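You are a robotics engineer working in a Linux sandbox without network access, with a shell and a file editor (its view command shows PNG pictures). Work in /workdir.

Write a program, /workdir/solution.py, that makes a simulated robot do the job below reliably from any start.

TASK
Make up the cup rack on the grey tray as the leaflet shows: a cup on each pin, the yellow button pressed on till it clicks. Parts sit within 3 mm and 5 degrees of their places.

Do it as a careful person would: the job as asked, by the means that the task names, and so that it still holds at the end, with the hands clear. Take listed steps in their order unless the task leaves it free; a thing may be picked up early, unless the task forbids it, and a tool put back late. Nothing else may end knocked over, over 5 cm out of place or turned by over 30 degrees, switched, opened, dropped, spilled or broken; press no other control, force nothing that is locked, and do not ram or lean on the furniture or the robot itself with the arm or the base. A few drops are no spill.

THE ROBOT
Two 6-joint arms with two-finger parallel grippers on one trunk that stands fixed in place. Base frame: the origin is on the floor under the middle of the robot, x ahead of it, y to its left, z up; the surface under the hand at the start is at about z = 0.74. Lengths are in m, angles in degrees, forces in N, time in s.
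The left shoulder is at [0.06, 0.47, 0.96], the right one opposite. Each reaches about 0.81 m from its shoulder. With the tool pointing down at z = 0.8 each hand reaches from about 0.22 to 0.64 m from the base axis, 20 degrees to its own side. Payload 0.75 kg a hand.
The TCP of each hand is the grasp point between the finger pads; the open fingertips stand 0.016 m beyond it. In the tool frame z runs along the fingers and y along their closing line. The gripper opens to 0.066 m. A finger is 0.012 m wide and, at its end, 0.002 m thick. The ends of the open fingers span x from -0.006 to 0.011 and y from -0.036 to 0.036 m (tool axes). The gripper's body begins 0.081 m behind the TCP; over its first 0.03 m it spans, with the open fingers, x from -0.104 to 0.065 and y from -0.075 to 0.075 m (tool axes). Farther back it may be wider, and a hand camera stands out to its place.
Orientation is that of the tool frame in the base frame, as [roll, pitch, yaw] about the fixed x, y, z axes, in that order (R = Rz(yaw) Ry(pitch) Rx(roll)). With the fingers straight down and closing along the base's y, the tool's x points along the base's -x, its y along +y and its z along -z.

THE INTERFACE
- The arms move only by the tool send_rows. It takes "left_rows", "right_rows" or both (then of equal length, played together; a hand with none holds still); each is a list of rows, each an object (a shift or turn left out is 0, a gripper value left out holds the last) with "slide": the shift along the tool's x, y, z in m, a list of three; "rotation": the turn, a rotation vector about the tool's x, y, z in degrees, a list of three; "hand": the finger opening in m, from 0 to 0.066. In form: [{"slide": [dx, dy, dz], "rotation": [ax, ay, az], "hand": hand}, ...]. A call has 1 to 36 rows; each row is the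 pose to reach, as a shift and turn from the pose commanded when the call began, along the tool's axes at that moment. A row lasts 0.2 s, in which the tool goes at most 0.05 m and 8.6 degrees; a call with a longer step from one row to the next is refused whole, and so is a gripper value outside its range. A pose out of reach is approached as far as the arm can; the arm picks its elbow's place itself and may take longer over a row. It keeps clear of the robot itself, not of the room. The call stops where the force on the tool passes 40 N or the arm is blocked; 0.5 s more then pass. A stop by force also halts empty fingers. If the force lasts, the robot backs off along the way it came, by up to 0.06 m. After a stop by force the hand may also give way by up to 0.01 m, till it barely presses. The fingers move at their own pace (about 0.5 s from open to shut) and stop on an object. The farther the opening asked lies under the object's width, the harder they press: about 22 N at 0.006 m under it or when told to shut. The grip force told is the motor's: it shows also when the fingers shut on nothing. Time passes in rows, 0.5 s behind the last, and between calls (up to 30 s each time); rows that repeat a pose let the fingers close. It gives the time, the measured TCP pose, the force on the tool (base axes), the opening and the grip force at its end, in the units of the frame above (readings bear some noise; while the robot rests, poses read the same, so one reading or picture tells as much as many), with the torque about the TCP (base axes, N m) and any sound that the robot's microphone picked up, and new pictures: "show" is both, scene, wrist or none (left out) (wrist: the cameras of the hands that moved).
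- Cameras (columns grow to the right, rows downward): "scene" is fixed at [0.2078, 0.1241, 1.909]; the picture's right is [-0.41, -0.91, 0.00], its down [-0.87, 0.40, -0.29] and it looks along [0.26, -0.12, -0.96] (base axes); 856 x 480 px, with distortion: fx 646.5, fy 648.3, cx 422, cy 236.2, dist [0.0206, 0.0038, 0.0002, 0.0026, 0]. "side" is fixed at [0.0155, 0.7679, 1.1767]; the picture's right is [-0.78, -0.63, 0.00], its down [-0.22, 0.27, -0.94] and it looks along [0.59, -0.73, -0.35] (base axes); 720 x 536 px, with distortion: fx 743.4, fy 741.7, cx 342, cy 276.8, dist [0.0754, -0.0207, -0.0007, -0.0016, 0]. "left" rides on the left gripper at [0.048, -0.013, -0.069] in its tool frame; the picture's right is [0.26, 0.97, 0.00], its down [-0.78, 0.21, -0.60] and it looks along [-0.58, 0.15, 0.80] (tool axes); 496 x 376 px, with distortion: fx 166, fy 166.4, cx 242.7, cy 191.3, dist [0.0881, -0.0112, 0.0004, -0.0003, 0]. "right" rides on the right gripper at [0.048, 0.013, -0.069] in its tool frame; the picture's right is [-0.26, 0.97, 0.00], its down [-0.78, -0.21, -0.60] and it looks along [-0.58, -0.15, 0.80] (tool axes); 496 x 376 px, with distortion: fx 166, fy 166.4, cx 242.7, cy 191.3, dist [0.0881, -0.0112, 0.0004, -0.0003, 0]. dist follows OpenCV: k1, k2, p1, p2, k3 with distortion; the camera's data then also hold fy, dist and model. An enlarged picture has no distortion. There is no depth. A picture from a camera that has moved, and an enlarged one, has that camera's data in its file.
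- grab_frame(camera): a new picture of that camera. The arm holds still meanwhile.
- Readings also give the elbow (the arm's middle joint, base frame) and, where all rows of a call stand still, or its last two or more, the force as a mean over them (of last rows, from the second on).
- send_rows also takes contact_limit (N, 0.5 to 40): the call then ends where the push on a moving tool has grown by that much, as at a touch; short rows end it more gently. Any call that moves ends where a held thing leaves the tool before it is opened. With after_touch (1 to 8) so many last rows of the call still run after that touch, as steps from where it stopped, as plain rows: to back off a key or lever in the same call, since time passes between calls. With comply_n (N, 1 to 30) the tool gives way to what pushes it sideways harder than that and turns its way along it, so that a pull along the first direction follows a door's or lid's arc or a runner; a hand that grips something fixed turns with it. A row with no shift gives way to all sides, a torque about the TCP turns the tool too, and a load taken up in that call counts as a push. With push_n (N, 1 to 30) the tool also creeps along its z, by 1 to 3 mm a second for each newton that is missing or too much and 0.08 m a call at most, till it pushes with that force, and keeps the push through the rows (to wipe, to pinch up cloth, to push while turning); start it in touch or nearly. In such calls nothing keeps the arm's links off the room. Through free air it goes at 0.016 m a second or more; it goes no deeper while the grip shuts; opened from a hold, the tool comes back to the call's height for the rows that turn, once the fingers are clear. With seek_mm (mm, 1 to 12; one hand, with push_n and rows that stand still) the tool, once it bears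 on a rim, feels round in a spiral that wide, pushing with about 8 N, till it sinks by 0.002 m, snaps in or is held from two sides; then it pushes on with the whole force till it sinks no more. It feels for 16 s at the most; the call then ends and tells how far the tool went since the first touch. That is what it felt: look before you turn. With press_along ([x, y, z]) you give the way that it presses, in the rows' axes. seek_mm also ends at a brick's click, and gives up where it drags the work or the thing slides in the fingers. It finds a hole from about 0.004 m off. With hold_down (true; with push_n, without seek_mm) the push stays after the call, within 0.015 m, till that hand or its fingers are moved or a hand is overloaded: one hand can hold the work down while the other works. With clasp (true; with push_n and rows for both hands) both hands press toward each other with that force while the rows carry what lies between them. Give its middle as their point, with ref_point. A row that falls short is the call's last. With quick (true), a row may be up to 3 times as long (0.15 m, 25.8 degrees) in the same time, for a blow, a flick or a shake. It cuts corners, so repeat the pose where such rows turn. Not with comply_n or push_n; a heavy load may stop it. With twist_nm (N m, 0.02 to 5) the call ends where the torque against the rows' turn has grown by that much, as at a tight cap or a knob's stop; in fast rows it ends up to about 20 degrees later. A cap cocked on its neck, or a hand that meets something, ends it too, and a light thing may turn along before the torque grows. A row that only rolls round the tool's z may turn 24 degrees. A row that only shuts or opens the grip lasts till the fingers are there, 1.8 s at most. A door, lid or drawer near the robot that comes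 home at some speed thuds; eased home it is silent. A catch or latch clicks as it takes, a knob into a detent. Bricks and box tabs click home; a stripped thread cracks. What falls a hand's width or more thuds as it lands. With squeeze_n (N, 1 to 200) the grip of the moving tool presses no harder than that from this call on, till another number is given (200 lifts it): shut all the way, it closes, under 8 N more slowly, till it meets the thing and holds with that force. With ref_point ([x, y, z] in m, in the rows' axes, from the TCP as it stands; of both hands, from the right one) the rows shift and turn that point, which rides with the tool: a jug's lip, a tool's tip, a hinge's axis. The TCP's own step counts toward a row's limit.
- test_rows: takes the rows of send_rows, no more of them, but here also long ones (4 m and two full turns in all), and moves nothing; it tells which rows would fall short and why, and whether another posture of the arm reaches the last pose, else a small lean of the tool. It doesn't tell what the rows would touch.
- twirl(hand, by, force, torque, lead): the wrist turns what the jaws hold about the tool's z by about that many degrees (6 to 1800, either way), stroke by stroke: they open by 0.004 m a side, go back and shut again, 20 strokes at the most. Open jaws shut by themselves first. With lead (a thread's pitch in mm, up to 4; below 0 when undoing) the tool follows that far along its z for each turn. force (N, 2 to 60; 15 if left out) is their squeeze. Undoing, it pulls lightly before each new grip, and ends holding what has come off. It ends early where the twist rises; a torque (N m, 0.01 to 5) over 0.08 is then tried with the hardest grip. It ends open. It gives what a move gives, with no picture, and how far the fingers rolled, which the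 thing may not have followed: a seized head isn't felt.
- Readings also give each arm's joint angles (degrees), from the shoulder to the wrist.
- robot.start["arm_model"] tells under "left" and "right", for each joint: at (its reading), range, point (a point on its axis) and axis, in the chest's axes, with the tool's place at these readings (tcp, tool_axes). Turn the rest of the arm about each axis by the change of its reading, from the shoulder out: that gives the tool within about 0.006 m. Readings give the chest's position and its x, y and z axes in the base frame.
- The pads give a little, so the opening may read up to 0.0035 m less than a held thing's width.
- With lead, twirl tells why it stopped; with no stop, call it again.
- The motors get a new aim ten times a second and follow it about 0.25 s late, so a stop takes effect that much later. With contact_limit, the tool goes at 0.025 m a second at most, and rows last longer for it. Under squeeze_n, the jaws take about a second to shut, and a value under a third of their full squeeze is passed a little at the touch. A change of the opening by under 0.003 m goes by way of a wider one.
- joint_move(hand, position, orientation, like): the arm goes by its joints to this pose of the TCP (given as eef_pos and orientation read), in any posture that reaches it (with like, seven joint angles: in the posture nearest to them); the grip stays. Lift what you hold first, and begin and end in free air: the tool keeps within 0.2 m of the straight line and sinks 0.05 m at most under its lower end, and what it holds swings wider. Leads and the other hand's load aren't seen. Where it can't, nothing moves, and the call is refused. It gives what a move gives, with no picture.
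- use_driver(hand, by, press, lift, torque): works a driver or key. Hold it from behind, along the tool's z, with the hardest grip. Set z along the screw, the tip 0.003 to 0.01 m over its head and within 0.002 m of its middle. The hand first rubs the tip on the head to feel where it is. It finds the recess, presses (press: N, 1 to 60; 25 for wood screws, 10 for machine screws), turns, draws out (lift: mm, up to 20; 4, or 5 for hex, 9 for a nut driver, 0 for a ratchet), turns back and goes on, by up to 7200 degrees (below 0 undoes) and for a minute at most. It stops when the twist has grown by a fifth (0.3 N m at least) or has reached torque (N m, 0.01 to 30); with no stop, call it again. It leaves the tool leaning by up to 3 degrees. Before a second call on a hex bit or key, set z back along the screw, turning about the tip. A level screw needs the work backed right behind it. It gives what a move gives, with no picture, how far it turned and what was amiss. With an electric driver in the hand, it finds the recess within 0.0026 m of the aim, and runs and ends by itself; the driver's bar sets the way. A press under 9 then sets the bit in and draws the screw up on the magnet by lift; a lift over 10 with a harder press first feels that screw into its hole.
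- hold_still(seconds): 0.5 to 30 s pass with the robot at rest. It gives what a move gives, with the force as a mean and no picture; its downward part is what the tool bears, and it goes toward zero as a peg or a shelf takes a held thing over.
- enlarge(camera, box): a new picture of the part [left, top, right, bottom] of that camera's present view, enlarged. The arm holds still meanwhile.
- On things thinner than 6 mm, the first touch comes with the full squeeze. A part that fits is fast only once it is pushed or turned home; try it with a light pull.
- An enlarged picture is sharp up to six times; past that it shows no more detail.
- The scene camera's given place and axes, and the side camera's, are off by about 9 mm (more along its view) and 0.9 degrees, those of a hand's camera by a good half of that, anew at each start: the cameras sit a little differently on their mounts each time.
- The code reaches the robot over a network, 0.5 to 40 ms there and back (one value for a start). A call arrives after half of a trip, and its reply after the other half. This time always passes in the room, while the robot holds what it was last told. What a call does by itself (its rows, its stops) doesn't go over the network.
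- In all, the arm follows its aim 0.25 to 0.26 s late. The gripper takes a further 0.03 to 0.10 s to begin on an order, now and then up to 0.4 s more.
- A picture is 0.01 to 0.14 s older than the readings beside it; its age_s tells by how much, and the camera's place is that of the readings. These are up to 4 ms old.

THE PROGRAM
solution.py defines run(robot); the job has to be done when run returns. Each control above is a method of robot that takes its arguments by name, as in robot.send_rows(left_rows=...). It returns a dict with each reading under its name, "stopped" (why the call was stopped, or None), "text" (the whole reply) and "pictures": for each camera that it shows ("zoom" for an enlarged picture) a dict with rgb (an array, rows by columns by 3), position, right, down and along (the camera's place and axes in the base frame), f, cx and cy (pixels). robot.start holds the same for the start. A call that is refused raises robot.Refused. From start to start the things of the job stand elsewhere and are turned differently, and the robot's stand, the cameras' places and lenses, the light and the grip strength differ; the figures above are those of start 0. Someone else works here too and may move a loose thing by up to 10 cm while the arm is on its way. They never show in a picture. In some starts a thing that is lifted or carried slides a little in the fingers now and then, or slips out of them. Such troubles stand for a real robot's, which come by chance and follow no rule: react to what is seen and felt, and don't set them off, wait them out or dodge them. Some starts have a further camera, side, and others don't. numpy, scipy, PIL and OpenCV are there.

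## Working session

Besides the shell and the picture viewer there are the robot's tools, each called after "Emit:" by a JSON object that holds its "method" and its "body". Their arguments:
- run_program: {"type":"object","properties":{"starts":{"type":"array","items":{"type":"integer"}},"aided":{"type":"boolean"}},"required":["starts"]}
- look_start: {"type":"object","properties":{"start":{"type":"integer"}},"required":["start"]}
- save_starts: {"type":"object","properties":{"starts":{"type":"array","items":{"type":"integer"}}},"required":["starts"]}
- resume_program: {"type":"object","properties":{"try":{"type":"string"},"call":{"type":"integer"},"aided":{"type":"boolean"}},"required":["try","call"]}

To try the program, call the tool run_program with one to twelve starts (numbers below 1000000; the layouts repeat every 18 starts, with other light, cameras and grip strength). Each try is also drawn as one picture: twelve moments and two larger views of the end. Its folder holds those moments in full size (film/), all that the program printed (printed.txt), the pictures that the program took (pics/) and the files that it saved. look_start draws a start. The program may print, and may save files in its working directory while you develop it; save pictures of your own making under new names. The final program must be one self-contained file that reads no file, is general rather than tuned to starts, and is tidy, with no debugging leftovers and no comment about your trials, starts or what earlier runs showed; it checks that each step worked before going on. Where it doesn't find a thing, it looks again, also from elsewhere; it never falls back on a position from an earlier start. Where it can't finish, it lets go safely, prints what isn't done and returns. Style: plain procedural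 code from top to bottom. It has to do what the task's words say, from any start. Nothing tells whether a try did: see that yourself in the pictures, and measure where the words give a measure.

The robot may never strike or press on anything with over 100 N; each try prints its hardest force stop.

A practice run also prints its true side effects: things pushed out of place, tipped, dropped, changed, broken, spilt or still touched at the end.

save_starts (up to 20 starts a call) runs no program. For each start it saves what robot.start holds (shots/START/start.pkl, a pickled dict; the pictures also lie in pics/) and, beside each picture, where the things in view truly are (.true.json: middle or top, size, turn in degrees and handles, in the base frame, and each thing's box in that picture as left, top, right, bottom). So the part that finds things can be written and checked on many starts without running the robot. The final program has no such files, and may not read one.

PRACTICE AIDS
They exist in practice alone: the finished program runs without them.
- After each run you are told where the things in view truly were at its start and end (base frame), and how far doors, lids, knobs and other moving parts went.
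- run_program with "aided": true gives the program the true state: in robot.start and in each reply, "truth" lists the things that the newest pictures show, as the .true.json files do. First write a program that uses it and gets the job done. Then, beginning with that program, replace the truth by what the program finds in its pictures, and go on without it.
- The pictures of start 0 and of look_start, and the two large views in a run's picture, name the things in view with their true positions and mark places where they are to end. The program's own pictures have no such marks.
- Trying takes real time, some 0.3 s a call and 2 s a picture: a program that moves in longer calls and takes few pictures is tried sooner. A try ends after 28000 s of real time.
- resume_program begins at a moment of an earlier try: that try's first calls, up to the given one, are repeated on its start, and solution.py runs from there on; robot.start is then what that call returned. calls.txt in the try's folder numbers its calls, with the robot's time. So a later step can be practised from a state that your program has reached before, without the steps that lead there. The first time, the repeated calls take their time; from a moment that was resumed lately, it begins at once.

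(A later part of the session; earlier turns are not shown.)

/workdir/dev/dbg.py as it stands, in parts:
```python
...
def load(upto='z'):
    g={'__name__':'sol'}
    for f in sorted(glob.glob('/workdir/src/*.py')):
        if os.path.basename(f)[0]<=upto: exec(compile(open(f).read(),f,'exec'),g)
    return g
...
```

```bash
cd /workdir; cat src/c_fit.py; cat dev/dbg.py; cat dev/explib.py
```

```text
# ---------------------------------------------------------------- fitting shapes to pictures
# BODIES holds everything that has a pose: parts, hands, fingers and cameras. A body's pose
# is given in the frame of its parent, or in the room's if it has none.

BODIES = {}


def add_body(name, kind, frame, parent=None):
    BODIES[name] = {"kind": kind, "pose": frame, "parent": parent}


def lineage(name):
    return [] if name is None else [name] + lineage(BODIES[name]["parent"])


def where(name):
    body = BODIES[name]
    return body["pose"] if body["parent"] is None else where(body["parent"]) @ body["pose"]


def named(kind):
    return [name for name, body in BODIES.items() if body["kind"] == kind]


def camera_pose(picture):
    left, _, right = np.linalg.svd(np.c_[picture["right"], picture["down"], picture["along"]])
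    return pose(picture["position"], left @ right)


def make_view(picture, camera):
    """A picture made ready for fitting; camera names the body that took it."""
    image = cv2.GaussianBlur(picture["rgb"].astype(np.float32), (0, 0), 0.7)
    image *= 110 / max(np.percentile(image, 80), 25)
    return {"image": image, "camera": camera, "size": np.array(image.shape[1::-1]),
            "f": np.array([picture["f"], picture.get("fy", picture["f"])]),
            "centre": np.array([picture["cx"], picture["cy"]]), "dist": picture.get("dist", np.zeros(5))}


def project(view, points):
    """Pixels of points given in the camera's frame; far outside for those that it cannot see."""
    flat = points[..., :2] / np.maximum(points[..., 2:], 1e-4)
    x, y = flat[..., 0], flat[..., 1]
    r2 = np.minimum(x * x + y * y, 4.0)
    k1, k2, p1, p2, k3 = view["dist"]
    bent = flat * (1 + r2 * (k1 + r2 * (k2 + r2 * k3)))[..., None]
    bent += np.stack([2 * p1 * x * y + p2 * (r2 + 2 * x * x), p1 * (r2 + 2 * y * y) + 2 * p2 * x * y], -1) \
        * (r2 < 4.0)[..., None]
    return np.clip(bent * view["f"] + view["centre"], -9999, 9999)


def in_picture(view, pixels, border=3):
    return ((pixels > border) & (pixels < view["size"] - 1 - border)).all(-1)


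def colours(image, pixels):
    flat = pixels.reshape(-1, 2).astype(np.float32)
    flat = np.vstack([flat, np.zeros((-len(flat) % 512, 2), np.float32)]).reshape(-1, 512, 2)
    found = cv2.remap(image, flat, None, cv2.INTER_LINEAR, borderMode=cv2.BORDER_REPLICATE)
    return found.reshape(-1, *image.shape[2:])[:pixels.size // 2].reshape(pixels.shape[:-1] + image.shape[2:])


def edges_seen_from(kind, eye):
    """The edges of a shape that face an eye, outlines included, in the shape's frame."""
    form = SHAPES[kind]
    rows = [form["edges"]]
    reach = max(length(eye[:2]), 1e-6)
    for r0, z0, r1, z1 in form["flanks"]:
        slope = (r0 - r1) / (z1 - z0)
        cosine = (r0 * MM - slope * (eye[2] - z0 * MM)) / reach
        if abs(cosine) < 0.95:
            for sign in (1, -1):
                angle = np.arctan2(eye[1], eye[0]) + sign * np.arccos(cosine)
                out = np.array([np.cos(angle), np.sin(angle), 0])
                rows.append(line(r0 * out + z0 * UP, r1 * out + z1 * UP, unit(eye), bright=-form["contrast"] * out,
                                 spacing=2))
    rows = np.vstack(rows)
    toward = unit(eye - rows[:, :3])
    return rows[np.maximum((toward * rows[:, 6:9]).sum(1), (toward * rows[:, 9:12]).sum(1)) > 0.08]


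def hidden(eye, points, owner):
    """Which points of the room lie behind some body, or within a hair of the outline of another."""
    out = np.zeros(len(points), bool)
    for name, body in BODIES.items():
        if body["kind"] not in SHAPES:
            continue
        into = inverse(where(name))
        start = carry(into, eye)
        rays = carry(into, points) - start
        span = length(rays)
        grow = -0.4 * MM if name == owner else 1.5 * MM if name[:4] in ("left", "righ") else 0.3 * MM
        short = 1 - (0 if name == owner else 2.5 * MM) / span
        for part in SHAPES[body["kind"]]["solids"]:
            along = np.clip(rays @ (part["middle"] - start) / span ** 2, 0, 1)
            near = np.flatnonzero(~out & (length(start + along[:, None] * rays - part["middle"])
                                          < part["radius"] + 2 * MM))
            if len(near) == 0:
                continue
            planes = part["planes"]
            rate = rays[near] @ planes[:, :3].T
            rate[rate == 0] = 1e-12
            cross = (grow - planes[:, 3] - planes[:, :3] @ start) / rate
            enter = np.where(rate < 0, cross, 0).max(1)
            leave = np.where(rate > 0, cross, 1).min(1)
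            out[near] = enter < np.minimum(leave, short[near])
    return out


def samples(view, name):
    """The edge rows of a body that a view should show, thinned to one in about three pixels."""
    frame, camera = where(name), where(view["camera"])
    rows = edges_seen_from(BODIES[name]["kind"], carry(inverse(frame), camera[:3, 3]))
    into = inverse(camera) @ frame
    pixels = project(view, carry(into, rows[:, :3]))
    apart = length(project(view, carry(into, rows[:, :3] + rows[:, 3:6] * rows[:, 16:])) - pixels)
    stride = np.clip(np.floor(3 / (apart + 1e-6)), 1, 4)
    rows[:, 15] *= np.minimum(apart * stride / 3, 1.5)
    rows = rows[in_picture(view, pixels) & (np.arange(len(rows)) % stride == 0)]
    return rows[~hidden(camera[:3, 3], carry(frame, rows[:, :3]), name)]


def in_image(view, into, rows):
    """Camera points, pixels, unit normals and the side that should be brighter, for edge rows."""
    points = carry(into, rows[:, :3])
    pixels = project(view, points)
    along = unit(project(view, points + 2e-4 * rows[:, 3:6] @ into[:3, :3].T) - pixels)
    normals = np.c_[-along[:, 1], along[:, 0]]
    brighter = project(view, points + 2e-4 * rows[:, 12:15] @ into[:3, :3].T) - pixels
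    return points, pixels, normals, np.sign((brighter * normals).sum(1))


def find_edges(view, pixels, normals, signs, reach):
    """How far along each normal the likeliest edge lies, and how clear it is (0 to 1)."""
    count = int(np.ceil(reach * 1.5)) + 2
    steps = np.arange(-count, count + 1)
    along = np.c_[normals[:, 1], -normals[:, 0]]
    grid = pixels[:, None] + steps[:, None] * normals[:, None]
    profile = sum(colours(view["image"], grid + side * along[:, None]) for side in (-1, 0, 1)) / 3
    slope = (profile[:, 2:] - profile[:, :-2]) / 2
    strength = length(slope) / np.sqrt(3) * np.sqrt(60 / (profile[:, 1:-1].mean(2) + 10))
    inner = strength[:, 1:-1]
    peak = (inner >= strength[:, :-2]) & (inner > strength[:, 2:])
    peak &= slope[:, 1:-1].sum(2) * signs[:, None] >= 0
    clear = np.clip(inner - 0.7, 0, None)
    clear = peak * clear / (clear + 2.5)
    best = (clear * np.exp(-0.5 * (steps[2:-2] / reach) ** 2)).argmax(1)
    index = np.arange(len(best))
    before, at, after = (strength[index, best + k] for k in range(3))
    offset = steps[2:-2][best] + np.clip(0.5 * (before - after) / np.minimum(before - 2 * at + after, -1e-6), -1, 1)
    return offset, clear[index, best] * in_picture(view, pixels + offset[:, None] * normals, 2)


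def slack(shift, angle):
    """How far a pose may be off: shifts in mm and turns in degrees, one figure or one for each axis."""
    return np.r_[np.broadcast_to(shift, 3) * MM, np.radians(np.broadcast_to(angle, 3))] + 1e-6


def fit(views, names, free, reaches=(8, 5, 3, 2, 1.5), anchors=None):
    """Moves the free bodies, within their slack, till the edges of the named ones match the views.

    Gives for each named body the weight of its edges that should show and the share that was found.
    """
    anchors = {name: (anchors or {}).get(name, BODIES[name]["pose"]) for name in free}
    slot = {name: slice(6 * k, 6 * k + 6) for k, name in enumerate(free)}
    stiffness = np.concatenate([free[name] ** -2.0 for name in free]) if free else np.zeros(0)
    for number, reach in enumerate(reaches):
        if number in (0, 2):
            sets = [(view, name, samples(view, name)) for view in views for name in names]
            sets = [entry for entry in sets if len(entry[2])]
        found = []
        for view, name, rows in sets:
            _, pixels, normals, signs = in_image(view, inverse(where(view["camera"])) @ where(name), rows)
            offset, clear = find_edges(view, pixels, normals, signs, reach)
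            found.append((pixels + offset[:, None] * normals, normals, clear))
        for _ in range(3 if free else 0):
            hessian = np.diag(stiffness)
            gradient = stiffness * np.concatenate([untwist(inverse(anchors[n]) @ BODIES[n]["pose"]) for n in free])
            for (view, name, rows), (target, normals, clear) in zip(sets, found):
                camera = where(view["camera"])
                room = carry(where(name), rows[:, :3])
                points = carry(inverse(camera), room)
                error = ((project(view, points) - target) * normals).sum(1)
                pull = normals * view["f"] / points[:, 2:]
                pull = np.c_[pull, -(pull * points[:, :2]).sum(1) / points[:, 2]] @ camera[:3, :3].T
                jacobian = np.zeros((len(rows), len(stiffness)))
                for body in free:
                    sign = (body in lineage(name)) - (body in lineage(view["camera"]))
                    if sign:
                        frame = where(body)
                        jacobian[:, slot[body]] = sign * np.c_[pull @ frame[:3, :3],
                                                               np.cross(room - frame[:3, 3], pull) @ frame[:3, :3]]
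                weight = rows[:, 15] * clear / (1 + (error / (0.6 * reach)) ** 2) ** 2 / max(0.5 * reach, 1) ** 2
                hessian += jacobian.T @ (jacobian * weight[:, None])
                gradient += jacobian.T @ (weight * error)
            step = np.linalg.solve(hessian, -gradient)
            for name in free:
                BODIES[name]["pose"] = BODIES[name]["pose"] @ twist(step[slot[name]])
    totals = {name: np.zeros(2) for name in names}
    for (view, name, rows), (target, normals, clear) in zip(sets, found):
        pixels = project(view, carry(inverse(where(view["camera"])) @ where(name), rows[:, :3]))
        error = ((pixels - target) * normals).sum(1)
        totals[name] += rows[:, 15].sum(), rows[:, 15] @ (np.minimum(2 * clear, 1) * np.exp(-(error / 1.3) ** 2))
    return {name: (shown, matched / max(shown, 1e-6)) for name, (shown, matched) in totals.items()}


def edge_maps(view, blur):
    """For each of twelve directions, how near a clear edge lies that brightens that way."""
    if ("maps", blur) not in view:
        image = view["image"]
        across, down = (cv2.Sobel(image, -1, *order, scale=1 / 8) for order in ((1, 0), (0, 1)))
        size = np.sqrt((across ** 2 + down ** 2).mean(2) * 60 / (image.mean(2) + 10))
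        angle = np.arctan2(down.sum(2), across.sum(2))
        clear = np.clip(size - 0.9, 0, None)
        clear = clear / (clear + 2.5) * (size / (cv2.dilate(size, np.ones((3, 3))) + 1e-6)) ** 2
        disc = cv2.getStructuringElement(cv2.MORPH_ELLIPSE, (2 * blur - 1, 2 * blur - 1))
        maps = np.array([cv2.GaussianBlur(cv2.dilate(clear * np.clip(np.cos(angle - k * np.pi / 6), 0, 1) ** 8, disc),
                                          (0, 0), 0.5 * blur) for k in range(12)], np.float32)
        view["maps", blur] = np.concatenate([maps, np.maximum(maps, np.roll(maps, 6, 0))])
    return view["maps", blur]


def edge_scores(view, pixels, normals, signs, weights, blur):
    """The mean edge match of each set of pixels; the last axis but one runs along a set."""
    normals = normals * np.where(signs < 0, -1, 1)[..., None]
    layer = np.round(np.arctan2(normals[..., 1], normals[..., 0]) * 6 / np.pi).astype(int) % 12 + 12 * (signs == 0)
    spots = np.clip(np.round(pixels).astype(int), 0, view["size"] - 1)
    match = edge_maps(view, blur)[layer, spots[..., 1], spots[..., 0]] * in_picture(view, pixels, 1)
    return (match * weights).sum(-1) / weights.sum(-1)


def grid(*ranges):
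    """All steps that the given (extent, spacing) pairs span: three shifts in mm, three turns in degrees."""
    axes = [np.arange(-round(extent / spacing), round(extent / spacing) + 1) * spacing for extent, spacing in ranges]
    return np.stack(np.meshgrid(*axes), -1).reshape(-1, 6) * np.r_[[MM] * 3, np.radians([1] * 3)]


def search(view, names, body, steps, about, count=3, blur=2):
    """The best distinct poses of a body among steps that are taken in the frame `about`."""
    camera = inverse(where(view["camera"]))
    sets = [(name, samples(view, name)) for name in names]
    seen = [in_image(view, camera @ where(name), rows) + (rows[:, 15],) for name, rows in sets if len(rows)]
    if not seen:
        return []
    points, _, normals, signs, weights = (np.concatenate(column) for column in zip(*seen))
    keep = np.arange(0, len(points), len(points) // 300 + 1)
    moves = np.tile(np.eye(4), (len(steps), 1, 1))
    moves[:, :3, :3], moves[:, :3, 3] = Rotation.from_rotvec(steps[:, 3:]).as_matrix(), steps[:, :3]
    moves = about @ moves @ inverse(about)
    apparent = camera @ (np.linalg.inv(moves) if body in lineage(view["camera"]) else moves) @ inverse(camera)
    pixels = project(view, points[keep] @ apparent[:, :3, :3].transpose(0, 2, 1) + apparent[:, None, :3, 3])
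    scores = edge_scores(view, pixels, normals[keep], signs[keep], weights[keep], blur)
    parent = where(body) @ inverse(BODIES[body]["pose"])
    best = []
    while len(best) < count and scores.max() > 0:
        top = scores.argmax()
        best.append(inverse(parent) @ moves[top] @ where(body))
        scores[length(pixels - pixels[top]).mean(1) < 2.5 * blur] = 0
    return best


import numpy as np, cv2, glob, pickle, sys, os
np.set_printoptions(precision=2,suppress=True,linewidth=200)
def load(upto='z'):
    g={'__name__':'sol'}
    for f in sorted(glob.glob('/workdir/src/*.py')):
        if os.path.basename(f)[0]<=upto: exec(compile(open(f).read(),f,'exec'),g)
    return g
def overlay(g,view,names,s=2,reach=1.5,gain=1.5):
    im=np.clip(view['image'][:,:,::-1]*gain,0,255).astype('u1'); im=cv2.resize(im,None,fx=s,fy=s,interpolation=cv2.INTER_CUBIC)
    for n in names:
        rows=g['samples'](view,n)
        if not len(rows): continue
        _,px,nr,sg=g['in_image'](view,g['inverse'](g['where'](view['camera']))@g['where'](n),rows)
        off,cl=g['find_edges'](view,px,nr,sg,reach)
        for p,o,c in zip(px,off,cl):
            col=(0,255,0) if c>.2 and abs(o)<1 else (0,200,255) if c>.2 else (0,0,255)
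            x,y=np.round((p+.5)*s-.5).astype(int); im[max(y,0):y+(2 if s>1 else 1),max(x,0):x+(2 if s>1 else 1)]=col
    return im
import numpy as np, cv2, pickle, time
from scipy.spatial.transform import Rotation as Rot
LOG=[]; CMD={}; LAST={}
def pose(r,h): return np.array(r[h+'_eef_pos']),Rot.from_euler('xyz',r[h+'_orientation'],degrees=True).as_matrix()
def frame(az,lean,roll=0):
    return (Rot.from_euler('z',az,degrees=True)*Rot.from_euler('x',roll,degrees=True)*Rot.from_euler('y',180-lean,degrees=True)).as_matrix()
def init(robot):
    LAST.update(robot.start)
    for h in('left','right'): CMD[h]=pose(robot.start,h)
def rec(tag,r):
    LAST.update(r); LOG.append((tag,dict(LAST,pictures=r.get('pictures',{})),dict(CMD),time.time())); return r
OUT=[]
def say(*a): OUT.append(' '.join(map(str,a)))
def brief(tag,h):
    p,R=pose(LAST,h); say(tag,'t%.1f'%LAST['time'],'p',np.round(p*1e3,1),'err',np.round((p-CMD[h][0])*1e3,1),np.round(Rot.from_matrix(R@CMD[h][1].T).as_rotvec(degrees=True),1),'F',LAST[h+'_wrist_force'],'j',LAST[h+'_joint angles'],'w',LAST[h+'_grip_width'],LAST[h+'_grip_force'],LAST['stopped'] or '')
def go(robot,h,p=None,R=None,hand=None,step=.03,still=1,tag='go',**kw):
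    p0,R0=CMD[h]; p=p0 if p is None else np.array(p); R=R0 if R is None else R
    d=R0.T@(p-p0); w=Rot.from_matrix(R0.T@R).as_rotvec(degrees=True)
    n=int(max(1,np.ceil(np.linalg.norm(d)/step),np.ceil(np.linalg.norm(w)/7)))
    rows=[dict(slide=(d*min(i,n)/n).tolist(),rotation=(w*min(i,n)/n).tolist(),**({} if hand is None else {'hand':hand})) for i in range(1,n+1+still)]
    r=robot.send_rows(**{h+'_rows':rows},**kw); CMD[h]=(p,R); rec(tag,r); brief(tag,h); return r
def settle(robot,h,p,R,n=2,**kw):
    go(robot,h,p,R,**kw)
    for i in range(n):
        q,Q=pose(LAST,h); go(robot,h,CMD[h][0]+p-q,R@Q.T@CMD[h][1],tag=' fix')
def snap(robot,c,box=None,tag='pic'):
    r=robot.enlarge(camera=c,box=box) if box else robot.grab_frame(camera=c)
    rec(tag,r); return list(r['pictures'].values())[0]
def radial(h,p): return np.degrees(np.arctan2(p[1]-(.47 if h=='left' else -.47),p[0]-.06))
def done(): pickle.dump(LOG,open('log.pkl','wb')); open('out.txt','w').write('\n'.join(OUT)+'\n')

SH={'left':np.array([.06,.47,.96]),'right':np.array([.06,-.47,.96])}
UP,FO,TL,OFF=np.hypot(.06,.3),.3,.1997,np.arctan2(.06,.3)
def fk(h,q):
    q=np.radians(q); A=Rot.from_euler('z',q[0]).as_matrix(); B=Rot.from_euler('ZYZYZ'[:2],[q[0],q[1]+q[2]]).as_matrix()
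    R=B@Rot.from_euler('ZYZ',q[3:]).as_matrix()
    return SH[h]+A@[UP*np.sin(q[1]+OFF),0,UP*np.cos(q[1]+OFF)]+FO*B[:,2]+TL*R[:,2],R
def ik(h,p,R):
    w=p-TL*R[:,2]-SH[h]; az=np.arctan2(w[1],w[0]); r=np.hypot(*w[:2]); d=np.hypot(r,w[2])
    bend=np.arccos(min(1,(d*d-UP*UP-FO*FO)/(2*UP*FO))); u=np.arctan2(r,w[2])-np.arctan2(FO*np.sin(bend),UP+FO*np.cos(bend))
    B=Rot.from_euler('ZY',[az,u+bend]).as_matrix()
    return np.degrees([az,u-OFF,bend+OFF,*Rot.from_matrix(B.T@R).as_euler('ZYZ')])
def run(robot):
    try: _run(robot)
    finally: done()
```

```bash
cd /workdir; cat dev/t1.py dev/t2.py dev/t3.py dev/t4.py; cat solution.py | tail -15; cat dev/mont.py
```

```text
from dbg import *
from mont import mont
import json,time
g=load('c'); globals().update({k:v for k,v in g.items() if k!='__name__'})
def truth(s):
    BODIES.clear(); k=0
    for t in json.load(open(f'/workdir/shots/{s}/pics/000_scene.true.json'))['things']:
        kind={'rack bar':'bar','mandrel pin':'pin','trimmed cup':'cup','lot button':'button','grey set-up tray':'tray'}.get(t['name'])
        if kind:
            k+=1; add_body(kind+(str(k) if kind in('pin','cup') else ''),kind,pose([*t['centre'][:2],t['foot_top_z'][0]],turn('z',t['yaw']+90)))
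def hand(r,h):
    T=pose(r[h+'_eef_pos'],turn('xyz',*r[h+'_orientation'])); add_body(h,h,T); w=r[h+'_grip_width']/2
    add_body(h+'+','finger+',pose([0,w,0]),h); add_body(h+'-','finger-',pose([0,-w,0]),h); return T
if __name__=='__main__':
    truth(0); add_body('block','block',pose([.497,-.262,.74],turn('z',-79))); names=list(BODIES)
    Z=pickle.load(open('/workdir/runs/004_start0/z.pkl','rb'))
    add_body('scene',None,camera_pose(Z['t1'])); add_body('side',None,camera_pose(Z['s1']))
    Z0=pickle.load(open('/workdir/dev/z0.pkl','rb'))
    for c,k in(('scene','t1'),('side','s1')): BODIES[c]['pose']=pose(Z0[k]['p'],Z0[k]['R'].T)
    V={k:make_view(p,'scene' if k[0]=='t' else 'side') for k,p in Z.items()}
    free={'scene':slack(10,1),'side':slack(10,1),**{n:slack((1,1,0),(0,0,1)) for n in names if n!='tray'}}
    t=time.time(); print(fit(list(V.values()),names,free),time.time()-t)
    for n in names: print(n,where(n)[:3,3]*1e3,heading(where(n)[:3,0]))
    pickle.dump({n:BODIES[n] for n in names},open('/workdir/dev/w0.pkl','wb'))
    cv2.imwrite('/workdir/dev/a.png',mont([overlay(g,V[k],names,1.25) for k in('t1','s2','s4','s6')],2))
from t1 import *
import explib as X
W=pickle.load(open('w0.pkl','rb'))
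L=pickle.load(open('../runs/007_start0/log.pkl','rb'))
out=[];ims=[]
for t,r,c,_ in L:
    if t not in('hyst','rand'): continue
    BODIES.clear(); BODIES.update({k:dict(v) for k,v in W.items()}); names=[n for n in BODIES if n!='block']
    h=list(r['pictures'])[0]; p=r['pictures'][h]; T=hand(r,h)
    add_body('cam',None,inverse(T)@camera_pose(p),h); v=make_view(p,'cam')
    t0=time.time(); best=None
    for P in search(v,names,h,grid((0,1),(0,1),(0,1),(8,.8),(8,.8),(6,2)),where('cam')):
        BODIES[h]['pose']=P; q=fit([v],names,{h:slack(10,5)},(5,3,2,2,1.5),{h:T}); q=np.array(list(q.values())); s=(q[:,0]@q[:,1])/q[:,0].sum()
        if best is None or s>best[0]: best=s,where(h)
    BODIES[h]['pose']=best[1]; A=best[1]
    qr=X.ik(h,T[:3,3],T[:3,:3]); qt=X.ik(h,A[:3,3],A[:3,:3])
    out.append((t,h,T,A,r[h+'_joint angles'],c[h]))
    if t=='rand' or len(out)<25: print(t,h[0],'%.2f %.1fs'%(best[0],time.time()-t0),(A[:3,3]-T[:3,3])*1e3,np.degrees(untwist(inverse(T)@A)[3:]),qt-qr, qr.round(0) if t=='rand' else '')
    if len(out) in(1,50,55,66): ims.append(overlay(g,v,names))
pickle.dump(out,open('t2.pkl','wb'))
cv2.imwrite('a.png',mont(ims,2))
from t1 import *
import explib as X
W=pickle.load(open('w0.pkl','rb'))
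L=pickle.load(open('../runs/007_start0/log.pkl','rb'))
S=pickle.load(open('../shots/0/start.pkl','rb'))
p0,R0=X.pose(S,'left'); D=R0@X.frame(0,0).T
out=[];E={'left':twist(np.r_[-.004,.005,.008,np.radians([-1.6,3.4,1])]),'right':twist(np.r_[0,0,0,np.radians([1.6,-1.4,-1.4])])}
def jr(r,h):
    j=np.array(r[h+'_joint angles'])[[0,1,3,4,5,6]]; return j*([-1,1,1,-1,1,-1] if h=='left' else 1)
for t,r,c,_ in L:
    if t not in('hyst','rand'): continue
    BODIES.clear(); BODIES.update({k:dict(v) for k,v in W.items()}); names=[n for n in BODIES if n!='block']
    h=list(r['pictures'])[0]; p=r['pictures'][h]; T=hand(r,h)
    add_body('cam',None,inverse(T)@camera_pose(p),h); v=make_view(p,'cam'); BODIES[h]['pose']=T@E[h]
    best=None
    for P in search(v,names,h,np.random.default_rng(0).normal(size=(2000,6))*slack(4,1.2),where('cam')):
        BODIES[h]['pose']=P; q=fit([v],names,{h:slack(10,5)},(4,3,3,2,2,2,1.5,1.5,1.5),{h:T}); q=np.array(list(q.values())); s=(q[:,0]@q[:,1])/q[:,0].sum()
        if best is None or s>best[0]: best=s,where(h)
    A=best[1]; out.append((t,h,T,A,jr(r,h),c[h]))
    if t=='hyst':
        E[h]=inverse(T)@A; pc,Rc=c[h]; pc=p0+D@(pc-p0); Rc=D@Rc
        if len(out)<34: print('%.2f'%best[0],(A[:3,3]-T[:3,3])*1e3,np.degrees(untwist(E[h])[3:]),' read-cmd',(T[:3,3]-pc)*1e3,np.degrees(untwist(pose(axes=Rc.T@T[:3,:3]))[3:]))
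pickle.dump(out,open('t2.pkl','wb'))
for h in HANDS:
    d=[o for o in out if o[1]==h and o[0]=='rand']
    def res(x):
        r=[]
        for _,_,T,A,q,_ in d:
            q=X.ik(h,T[:3,3],T[:3,:3]); r.append(untwist(inverse(pose(*X.fk(h,q+x[:6]))@twist(x[6:]*slack(1,1)))@A)/slack(1,.3))
        return np.r_[np.ravel(r),x/[3,3,3,3,3,3,5,5,5,.6,.6,.6]]
    from scipy.optimize import least_squares
    s=least_squares(res,np.zeros(12)); print(h,s.x,s.fun[:-12].reshape(-1,6).std(0)*[1,1,1,.3,.3,.3])
from t1 import *
from scipy.optimize import minimize
def finger(side,a,t,o,b,c,d,b2):
    sh=SHAPES['finger+' if side>0 else 'finger-']; S=lambda x,y,z:(x,side*y,z)
    sh['edges']=np.vstack([line(S(a,t+o,16),S(b,d,-25),(1,0,0),bright=S(0,1,0),spacing=1),line(S(-a,o,16),S(-b2,c,-25),S(0,-1,0),bright=(-1,0,0),spacing=1),line(S(-a,o,16),S(a,o,16),S(0,-1,0),bright=(0,0,1),spacing=.5)])
    sh['solids']=[]
V=[]
for s in range(18):
    r=pickle.load(open(f'../shots/{s}/start.pkl','rb'))
    for h in HANDS: V.append((r,h,make_view(r['pictures'][h],'cam')))
C={}
def setup(k):
    r,h,v=V[k]; BODIES.clear(); T=hand(r,h); BODIES[h]['kind']=None; N=inverse(T)@camera_pose(r['pictures'][h]); add_body('cam',None,C.get(k,N),h); return h,v,N
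x=np.array([6,2,0,20.7,3.8,19.3,20.7])
for it in range(6):
    for sd in(1,-1): finger(sd,*x)
    Q=[];E=[];data=[]
    for k in range(len(V)):
        h,v,N=setup(k); names=[h+'+',h+'-']; best=None
        for P in ([C[k]] if k in C else [])+search(v,names,'cam',grid((12,1),(12,1),(10,2.5),(0,1),(0,1),(0,1)),where('cam'),2):
            BODIES['cam']['pose']=P; q=fit([v],names,{'cam':slack(5,.4)},(5,4,3,2,2),{'cam':N}); sc=np.mean([a[1] for a in q.values()])
            if best is None or sc>best[0]: best=sc,BODIES['cam']['pose']
        C[k]=BODIES['cam']['pose']=best[1]; Q.append(best[0]); E.append(np.r_[(C[k][:3,3]-N[:3,3])*1e3,np.degrees(untwist(inverse(N)@C[k])[3:])])
        for n in names:
            rows=SHAPES[BODIES[n]['kind']]['edges']; into=inverse(where('cam'))@where(n); _,px,nr,sg=in_image(v,into,rows); off,cl=find_edges(v,px,nr,sg,3)
            data.append((k,n,np.arange(len(rows)),px+off[:,None]*nr,nr,cl,rows.copy()))
    E=np.array(E); print(x,np.round(np.percentile(Q,[0,10,50]),2),E.mean(0),E.std(0))
    def pts(sd,x,rows):
        a,t,o,b,c,d,b2=x; S=lambda x,y,z:np.array((x,sd*y,z)); brk=np.flatnonzero(np.abs(np.diff(rows[:,3:6],axis=0)).sum(1)>1e-6)+1; n=np.diff(np.r_[0,brk,len(rows)])
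        return np.vstack([p+(np.arange(m)[:,None]+.5)/m*(q-p) for (p,q),m in zip([(S(a,t+o,16),S(b,d,-25)),(S(-a,o,16),S(-b2,c,-25)),(S(-a,o,16),S(a,o,16))],n)])*1e-3
    Ns=[setup(k)[2] for k in range(len(V))]
    def res(z):
        out=[]
        for k,n,i,tg,nr,cl,rows in data:
            r,h,v=V[k]; sd=1 if n[-1]=='+' else -1; cam=Ns[k]@twist(z[7+6*k:13+6*k]*slack(5,.5))
            P=carry(inverse(cam),pts(sd,z[:7],rows)+[0,sd*r[h+'_grip_width']/2,0]); out.append(((project(v,P)-tg)*nr).sum(1)*cl)
        return np.r_[np.concatenate(out),z[7:],(z[0]-6)*5,z[2]*10,(z[3]-z[6])*3]
    from scipy.optimize import least_squares
    z0=np.r_[x,np.concatenate([untwist(inverse(Ns[k])@C[k])/slack(5,.5) for k in range(len(V))])]
    if it<5:
        z=least_squares(res,z0,loss='soft_l1',max_nfev=3).x; x=z[:7]
        for k in range(len(V)): C[k]=Ns[k]@twist(z[7+6*k:13+6*k]*slack(5,.5))
ims=[]
for k in np.argsort(Q)[[0,1,18]]:
    h,v,N=setup(k); ims.append(overlay(g,v,[h+'+',h+'-'])[200:600,160:860])
cv2.imwrite('a.png',mont(ims,3))
    return np.degrees([az,u-OFF,bend+OFF,*Rot.from_matrix(B.T@R).as_euler('ZYZ')])
def run(robot):
    try: _run(robot)
    finally: done()
def _run(robot):
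    init(robot); h='left'
    p=np.array([.45,.07,.92]); R=frame(radial(h,p),20); go(robot,h,p,R); q=ik(h,p,R)
    for i in range(12): go(robot,h,tag='zero')
    for j in (4,0,2,1):
        for i in range(22):
            q[j]+=.08 if j!=1 else -.15; go(robot,h,*fk(h,q),tag='j%d'%j,still=1)
    for i in range(12):
        q[4]-=.08; go(robot,h,*fk(h,q),tag='long',still=6)
    for i in range(12):
        q[4]-=.08; go(robot,h,*fk(h,q),tag='short',still=0)
import sys, cv2, numpy as np
def mont(ims, cols, scale=1.0):
    ims=[cv2.imread(i) if isinstance(i,str) else i for i in ims]
    ims=[cv2.resize(i,None,fx=scale,fy=scale,interpolation=cv2.INTER_AREA if scale<1 else cv2.INTER_CUBIC) for i in ims]
    h=max(i.shape[0] for i in ims); w=max(i.shape[1] for i in ims)
    rows=(len(ims)+cols-1)//cols
    out=np.zeros((rows*h,cols*w,3),np.uint8)
    for k,i in enumerate(ims):
        out[k//cols*h:k//cols*h+i.shape[0],k%cols*w:k%cols*w+i.shape[1]]=i
    return out
if __name__=='__main__':
    cv2.imwrite(sys.argv[1],mont(sys.argv[4:],int(sys.argv[2]),float(sys.argv[3])))
```

View /workdir/start0/pics/000_scene.png

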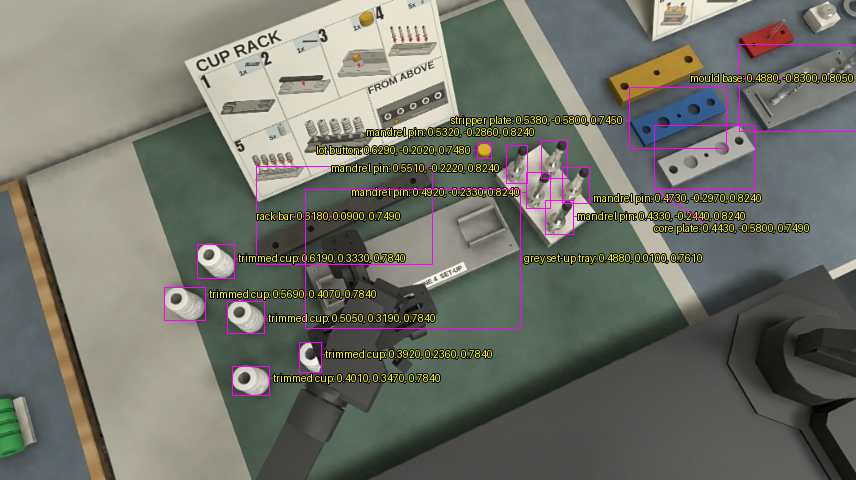

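View /workdir/dev/a.png

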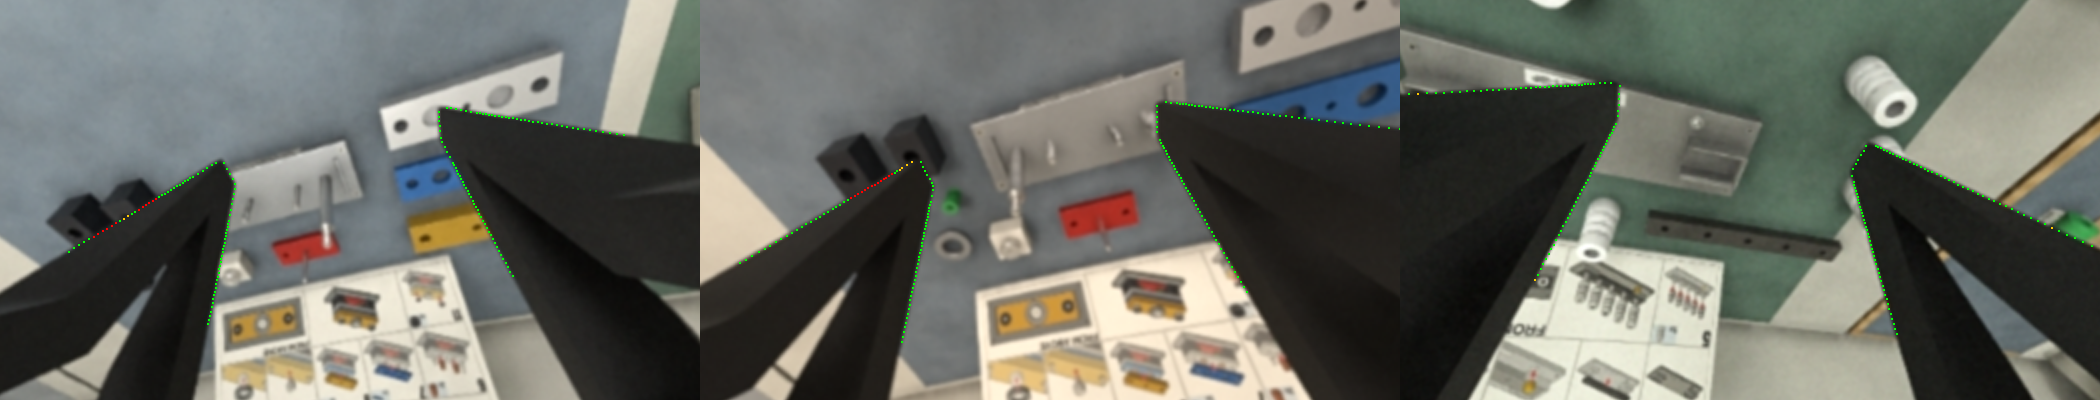

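```bash
cd /workdir; python3 - <<'E'
import json,pickle,numpy as np,glob
np.set_printoptions(precision=3,suppress=True,linewidth=200)
for s in range(18):
    T={}
    for f in glob.glob(f'shots/{s}/pics/*.true.json'):
        for t in json.load(open(f))['things']: T[(t['name'],tuple(t['centre']))]=t
    T=list(T.values())
    g=lambda n:[t for t in T if t['name']==n]
    r=pickle.load(open(f'shots/{s}/start.pkl','rb'))
    tr=g('grey set-up tray')[0]; b=g('rack bar'); lf=g('leaflet'); bt=g('lot button'); P=np.array([t['centre'] for t in g('mandrel pin')]); C=np.array([t['centre'][:2] for t in g('trimmed cup')])
    print(s,'tray',tr['centre'][:2],tr['yaw'],tr['foot_top_z'][0],'bar',[(t['centre'][:2],t['yaw']) for t in b],'btn',[t['centre'][:2] for t in bt],'pins',len(P),P.mean(0)[:2],'leaf',[(t['centre'],t['yaw']) for t in lf],len(C),len(g('pin block')))
print(sorted(set(t['name'] for t in T))); print(r.keys()); print(r['chest position'],r['left_eef_pos'],r['right_eef_pos'])
E
ls runs/008_start0; grep -n "leaflet" -r runs/008_start0/*.txt | head -3
```

```text
0 tray [0.488, 0.01] -90.0 0.74 bar [([0.618, 0.09], -88.0)] btn [[0.629, -0.202]] pins 5 [ 0.496 -0.256] leaf [] 5 0
1 tray [0.488, -0.14] -90.0 0.74 bar [([0.628, -0.213], -96.0)] btn [[0.332, -0.333]] pins 5 [ 0.464 -0.459] leaf [] 5 1
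2 tray [0.488, 0.21] -90.0 0.74 bar [([0.64, 0.188], -94.0)] btn [[0.391, 0.149]] pins 5 [ 0.484 -0.085] leaf [] 5 0
3 tray [0.488, -0.09] -90.0 0.74 bar [([0.657, -0.103], -91.0)] btn [[0.442, -0.471]] pins 5 [ 0.516 -0.36 ] leaf [] 5 1
4 tray [0.488, -0.04] -90.0 0.74 bar [([0.305, 0.052], 103.0)] btn [[0.331, -0.301]] pins 5 [ 0.574 -0.325] leaf [] 5 0
5 tray [0.488, 0.01] -90.0 0.74 bar [([0.625, 0.072], -92.0)] btn [[0.383, -0.173]] pins 5 [ 0.545 -0.281] leaf [] 5 1
6 tray [0.538, -0.09] -90.0 0.74 bar [([0.668, -0.135], -96.0)] btn [[0.439, -0.327]] pins 5 [ 0.597 -0.4  ] leaf [] 5 1
calls.txt
film
film.png
log.pkl
out.txt
pics
printed.txt
solution.pyTraceback (most recent call last):
  File "<stdin>", line 10, in <module>
IndexError: list index out of range
```

```bash
cd /workdir; python3 - <<'E'
import json,pickle,numpy as np,glob
np.set_printoptions(precision=3,suppress=True,linewidth=200)
for s in range(7,18):
    T={}
    for f in glob.glob(f'shots/{s}/pics/*.true.json'):
        for t in json.load(open(f))['things']: T[(t['name'],tuple(t['centre']))]=t
    T=list(T.values())
    g=lambda n:[t for t in T if t['name']==n]
    r=pickle.load(open(f'shots/{s}/start.pkl','rb'))
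    tr=g('grey set-up tray'); b=g('rack bar'); lf=g('leaflet'); bt=g('lot button'); P=np.array([t['centre'] for t in g('mandrel pin')]); C=np.array([t['centre'][:2] for t in g('trimmed cup')])
    print(s,'tray',[(t['centre'][:2],t['yaw'],t['foot_top_z'][0]) for t in tr],'bar',[(t['centre'][:2],t['yaw']) for t in b],'btn',[t['centre'][:2] for t in bt],'pins',len(P),P.mean(0)[:2],'leaf',[(t['centre'],t['yaw']) for t in lf],len(C),len(g('pin block')))
print(sorted(set(t['name'] for t in T))); print(r.keys()); print(r['left_eef_pos'],r['right_eef_pos'])
E
python3 dev/mont.py dev/a.png 4 0.58 $(for s in 1 2 3 4 5 6 7 8 9 10 11 12 13 14 15 16; do echo shots/$s/pics/000_scene.png; done)
```

```text
7 tray [] bar [([0.618, -0.09], -99.0)] btn [[0.345, -0.227]] pins 5 [ 0.607 -0.405] leaf [] 5 1
8 tray [([0.488, 0.01], -90.0, 0.74)] bar [([0.641, 0.253], 90.0)] btn [[0.674, -0.173]] pins 5 [ 0.453 -0.268] leaf [] 5 1
9 tray [([0.488, 0.01], -90.0, 0.74)] bar [([0.621, 0.071], 81.0)] btn [[0.599, -0.39]] pins 5 [ 0.56 -0.27] leaf [] 5 0
10 tray [([0.488, -0.09], -90.0, 0.74)] bar [([0.633, -0.147], -98.0)] btn [[0.391, -0.218]] pins 5 [ 0.461 -0.374] leaf [] 5 1
11 tray [([0.488, -0.09], -90.0, 0.74)] bar [([0.648, -0.087], -87.0)] btn [[0.76, -0.389]] pins 5 [ 0.506 -0.358] leaf [] 5 0
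12 tray [([0.488, 0.01], -90.0, 0.74)] bar [([0.657, 0.232], 86.0)] btn [[0.464, -0.38]] pins 5 [ 0.49  -0.254] leaf [] 5 1
13 tray [([0.488, -0.09], -90.0, 0.74)] bar [([0.645, -0.12], -86.0)] btn [[0.388, -0.313]] pins 5 [ 0.544 -0.385] leaf [] 5 1
14 tray [([0.488, 0.11], -90.0, 0.74)] bar [([0.638, 0.184], -88.0)] btn [[0.624, -0.017]] pins 5 [ 0.507 -0.224] leaf [] 5 1
15 tray [([0.488, -0.09], -90.0, 0.74)] bar [([0.631, -0.083], -92.0)] btn [[0.309, -0.208]] pins 5 [ 0.47  -0.417] leaf [] 5 1
16 tray [([0.488, -0.14], -90.0, 0.74)] bar [([0.614, -0.084], -88.0)] btn [[0.361, -0.268]] pins 5 [ 0.583 -0.444] leaf [] 5 0
17 tray [([0.538, 0.16], -90.0, 0.74)] bar [([0.695, 0.19], -85.0)] btn [[0.523, -0.278]] pins 5 [ 0.53  -0.114] leaf [] 5 0
['core plate', 'grey set-up tray', 'lot button', 'mandrel pin', 'mould base', 'rack bar', 'riser block', 'trimmed cup']
dict_keys(['stopped', 'text', 'time', 'left_eef_pos', 'left_orientation', 'left_wrist_force', 'left_wrist_torque', 'left_grip_width', 'left_grip_force', 'left_joint angles', 'left_elbow', 'right_eef_pos', 'right_orientation', 'right_wrist_force', 'right_wrist_torque', 'right_grip_width', 'right_grip_force', 'right_joint angles', 'right_elbow', 'chest position', 'chest axes', 'pictures', 'arm_model'])
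[0.3139, 0.1634, 1.0619] [0.3454, -0.6909, 0.9731]
```

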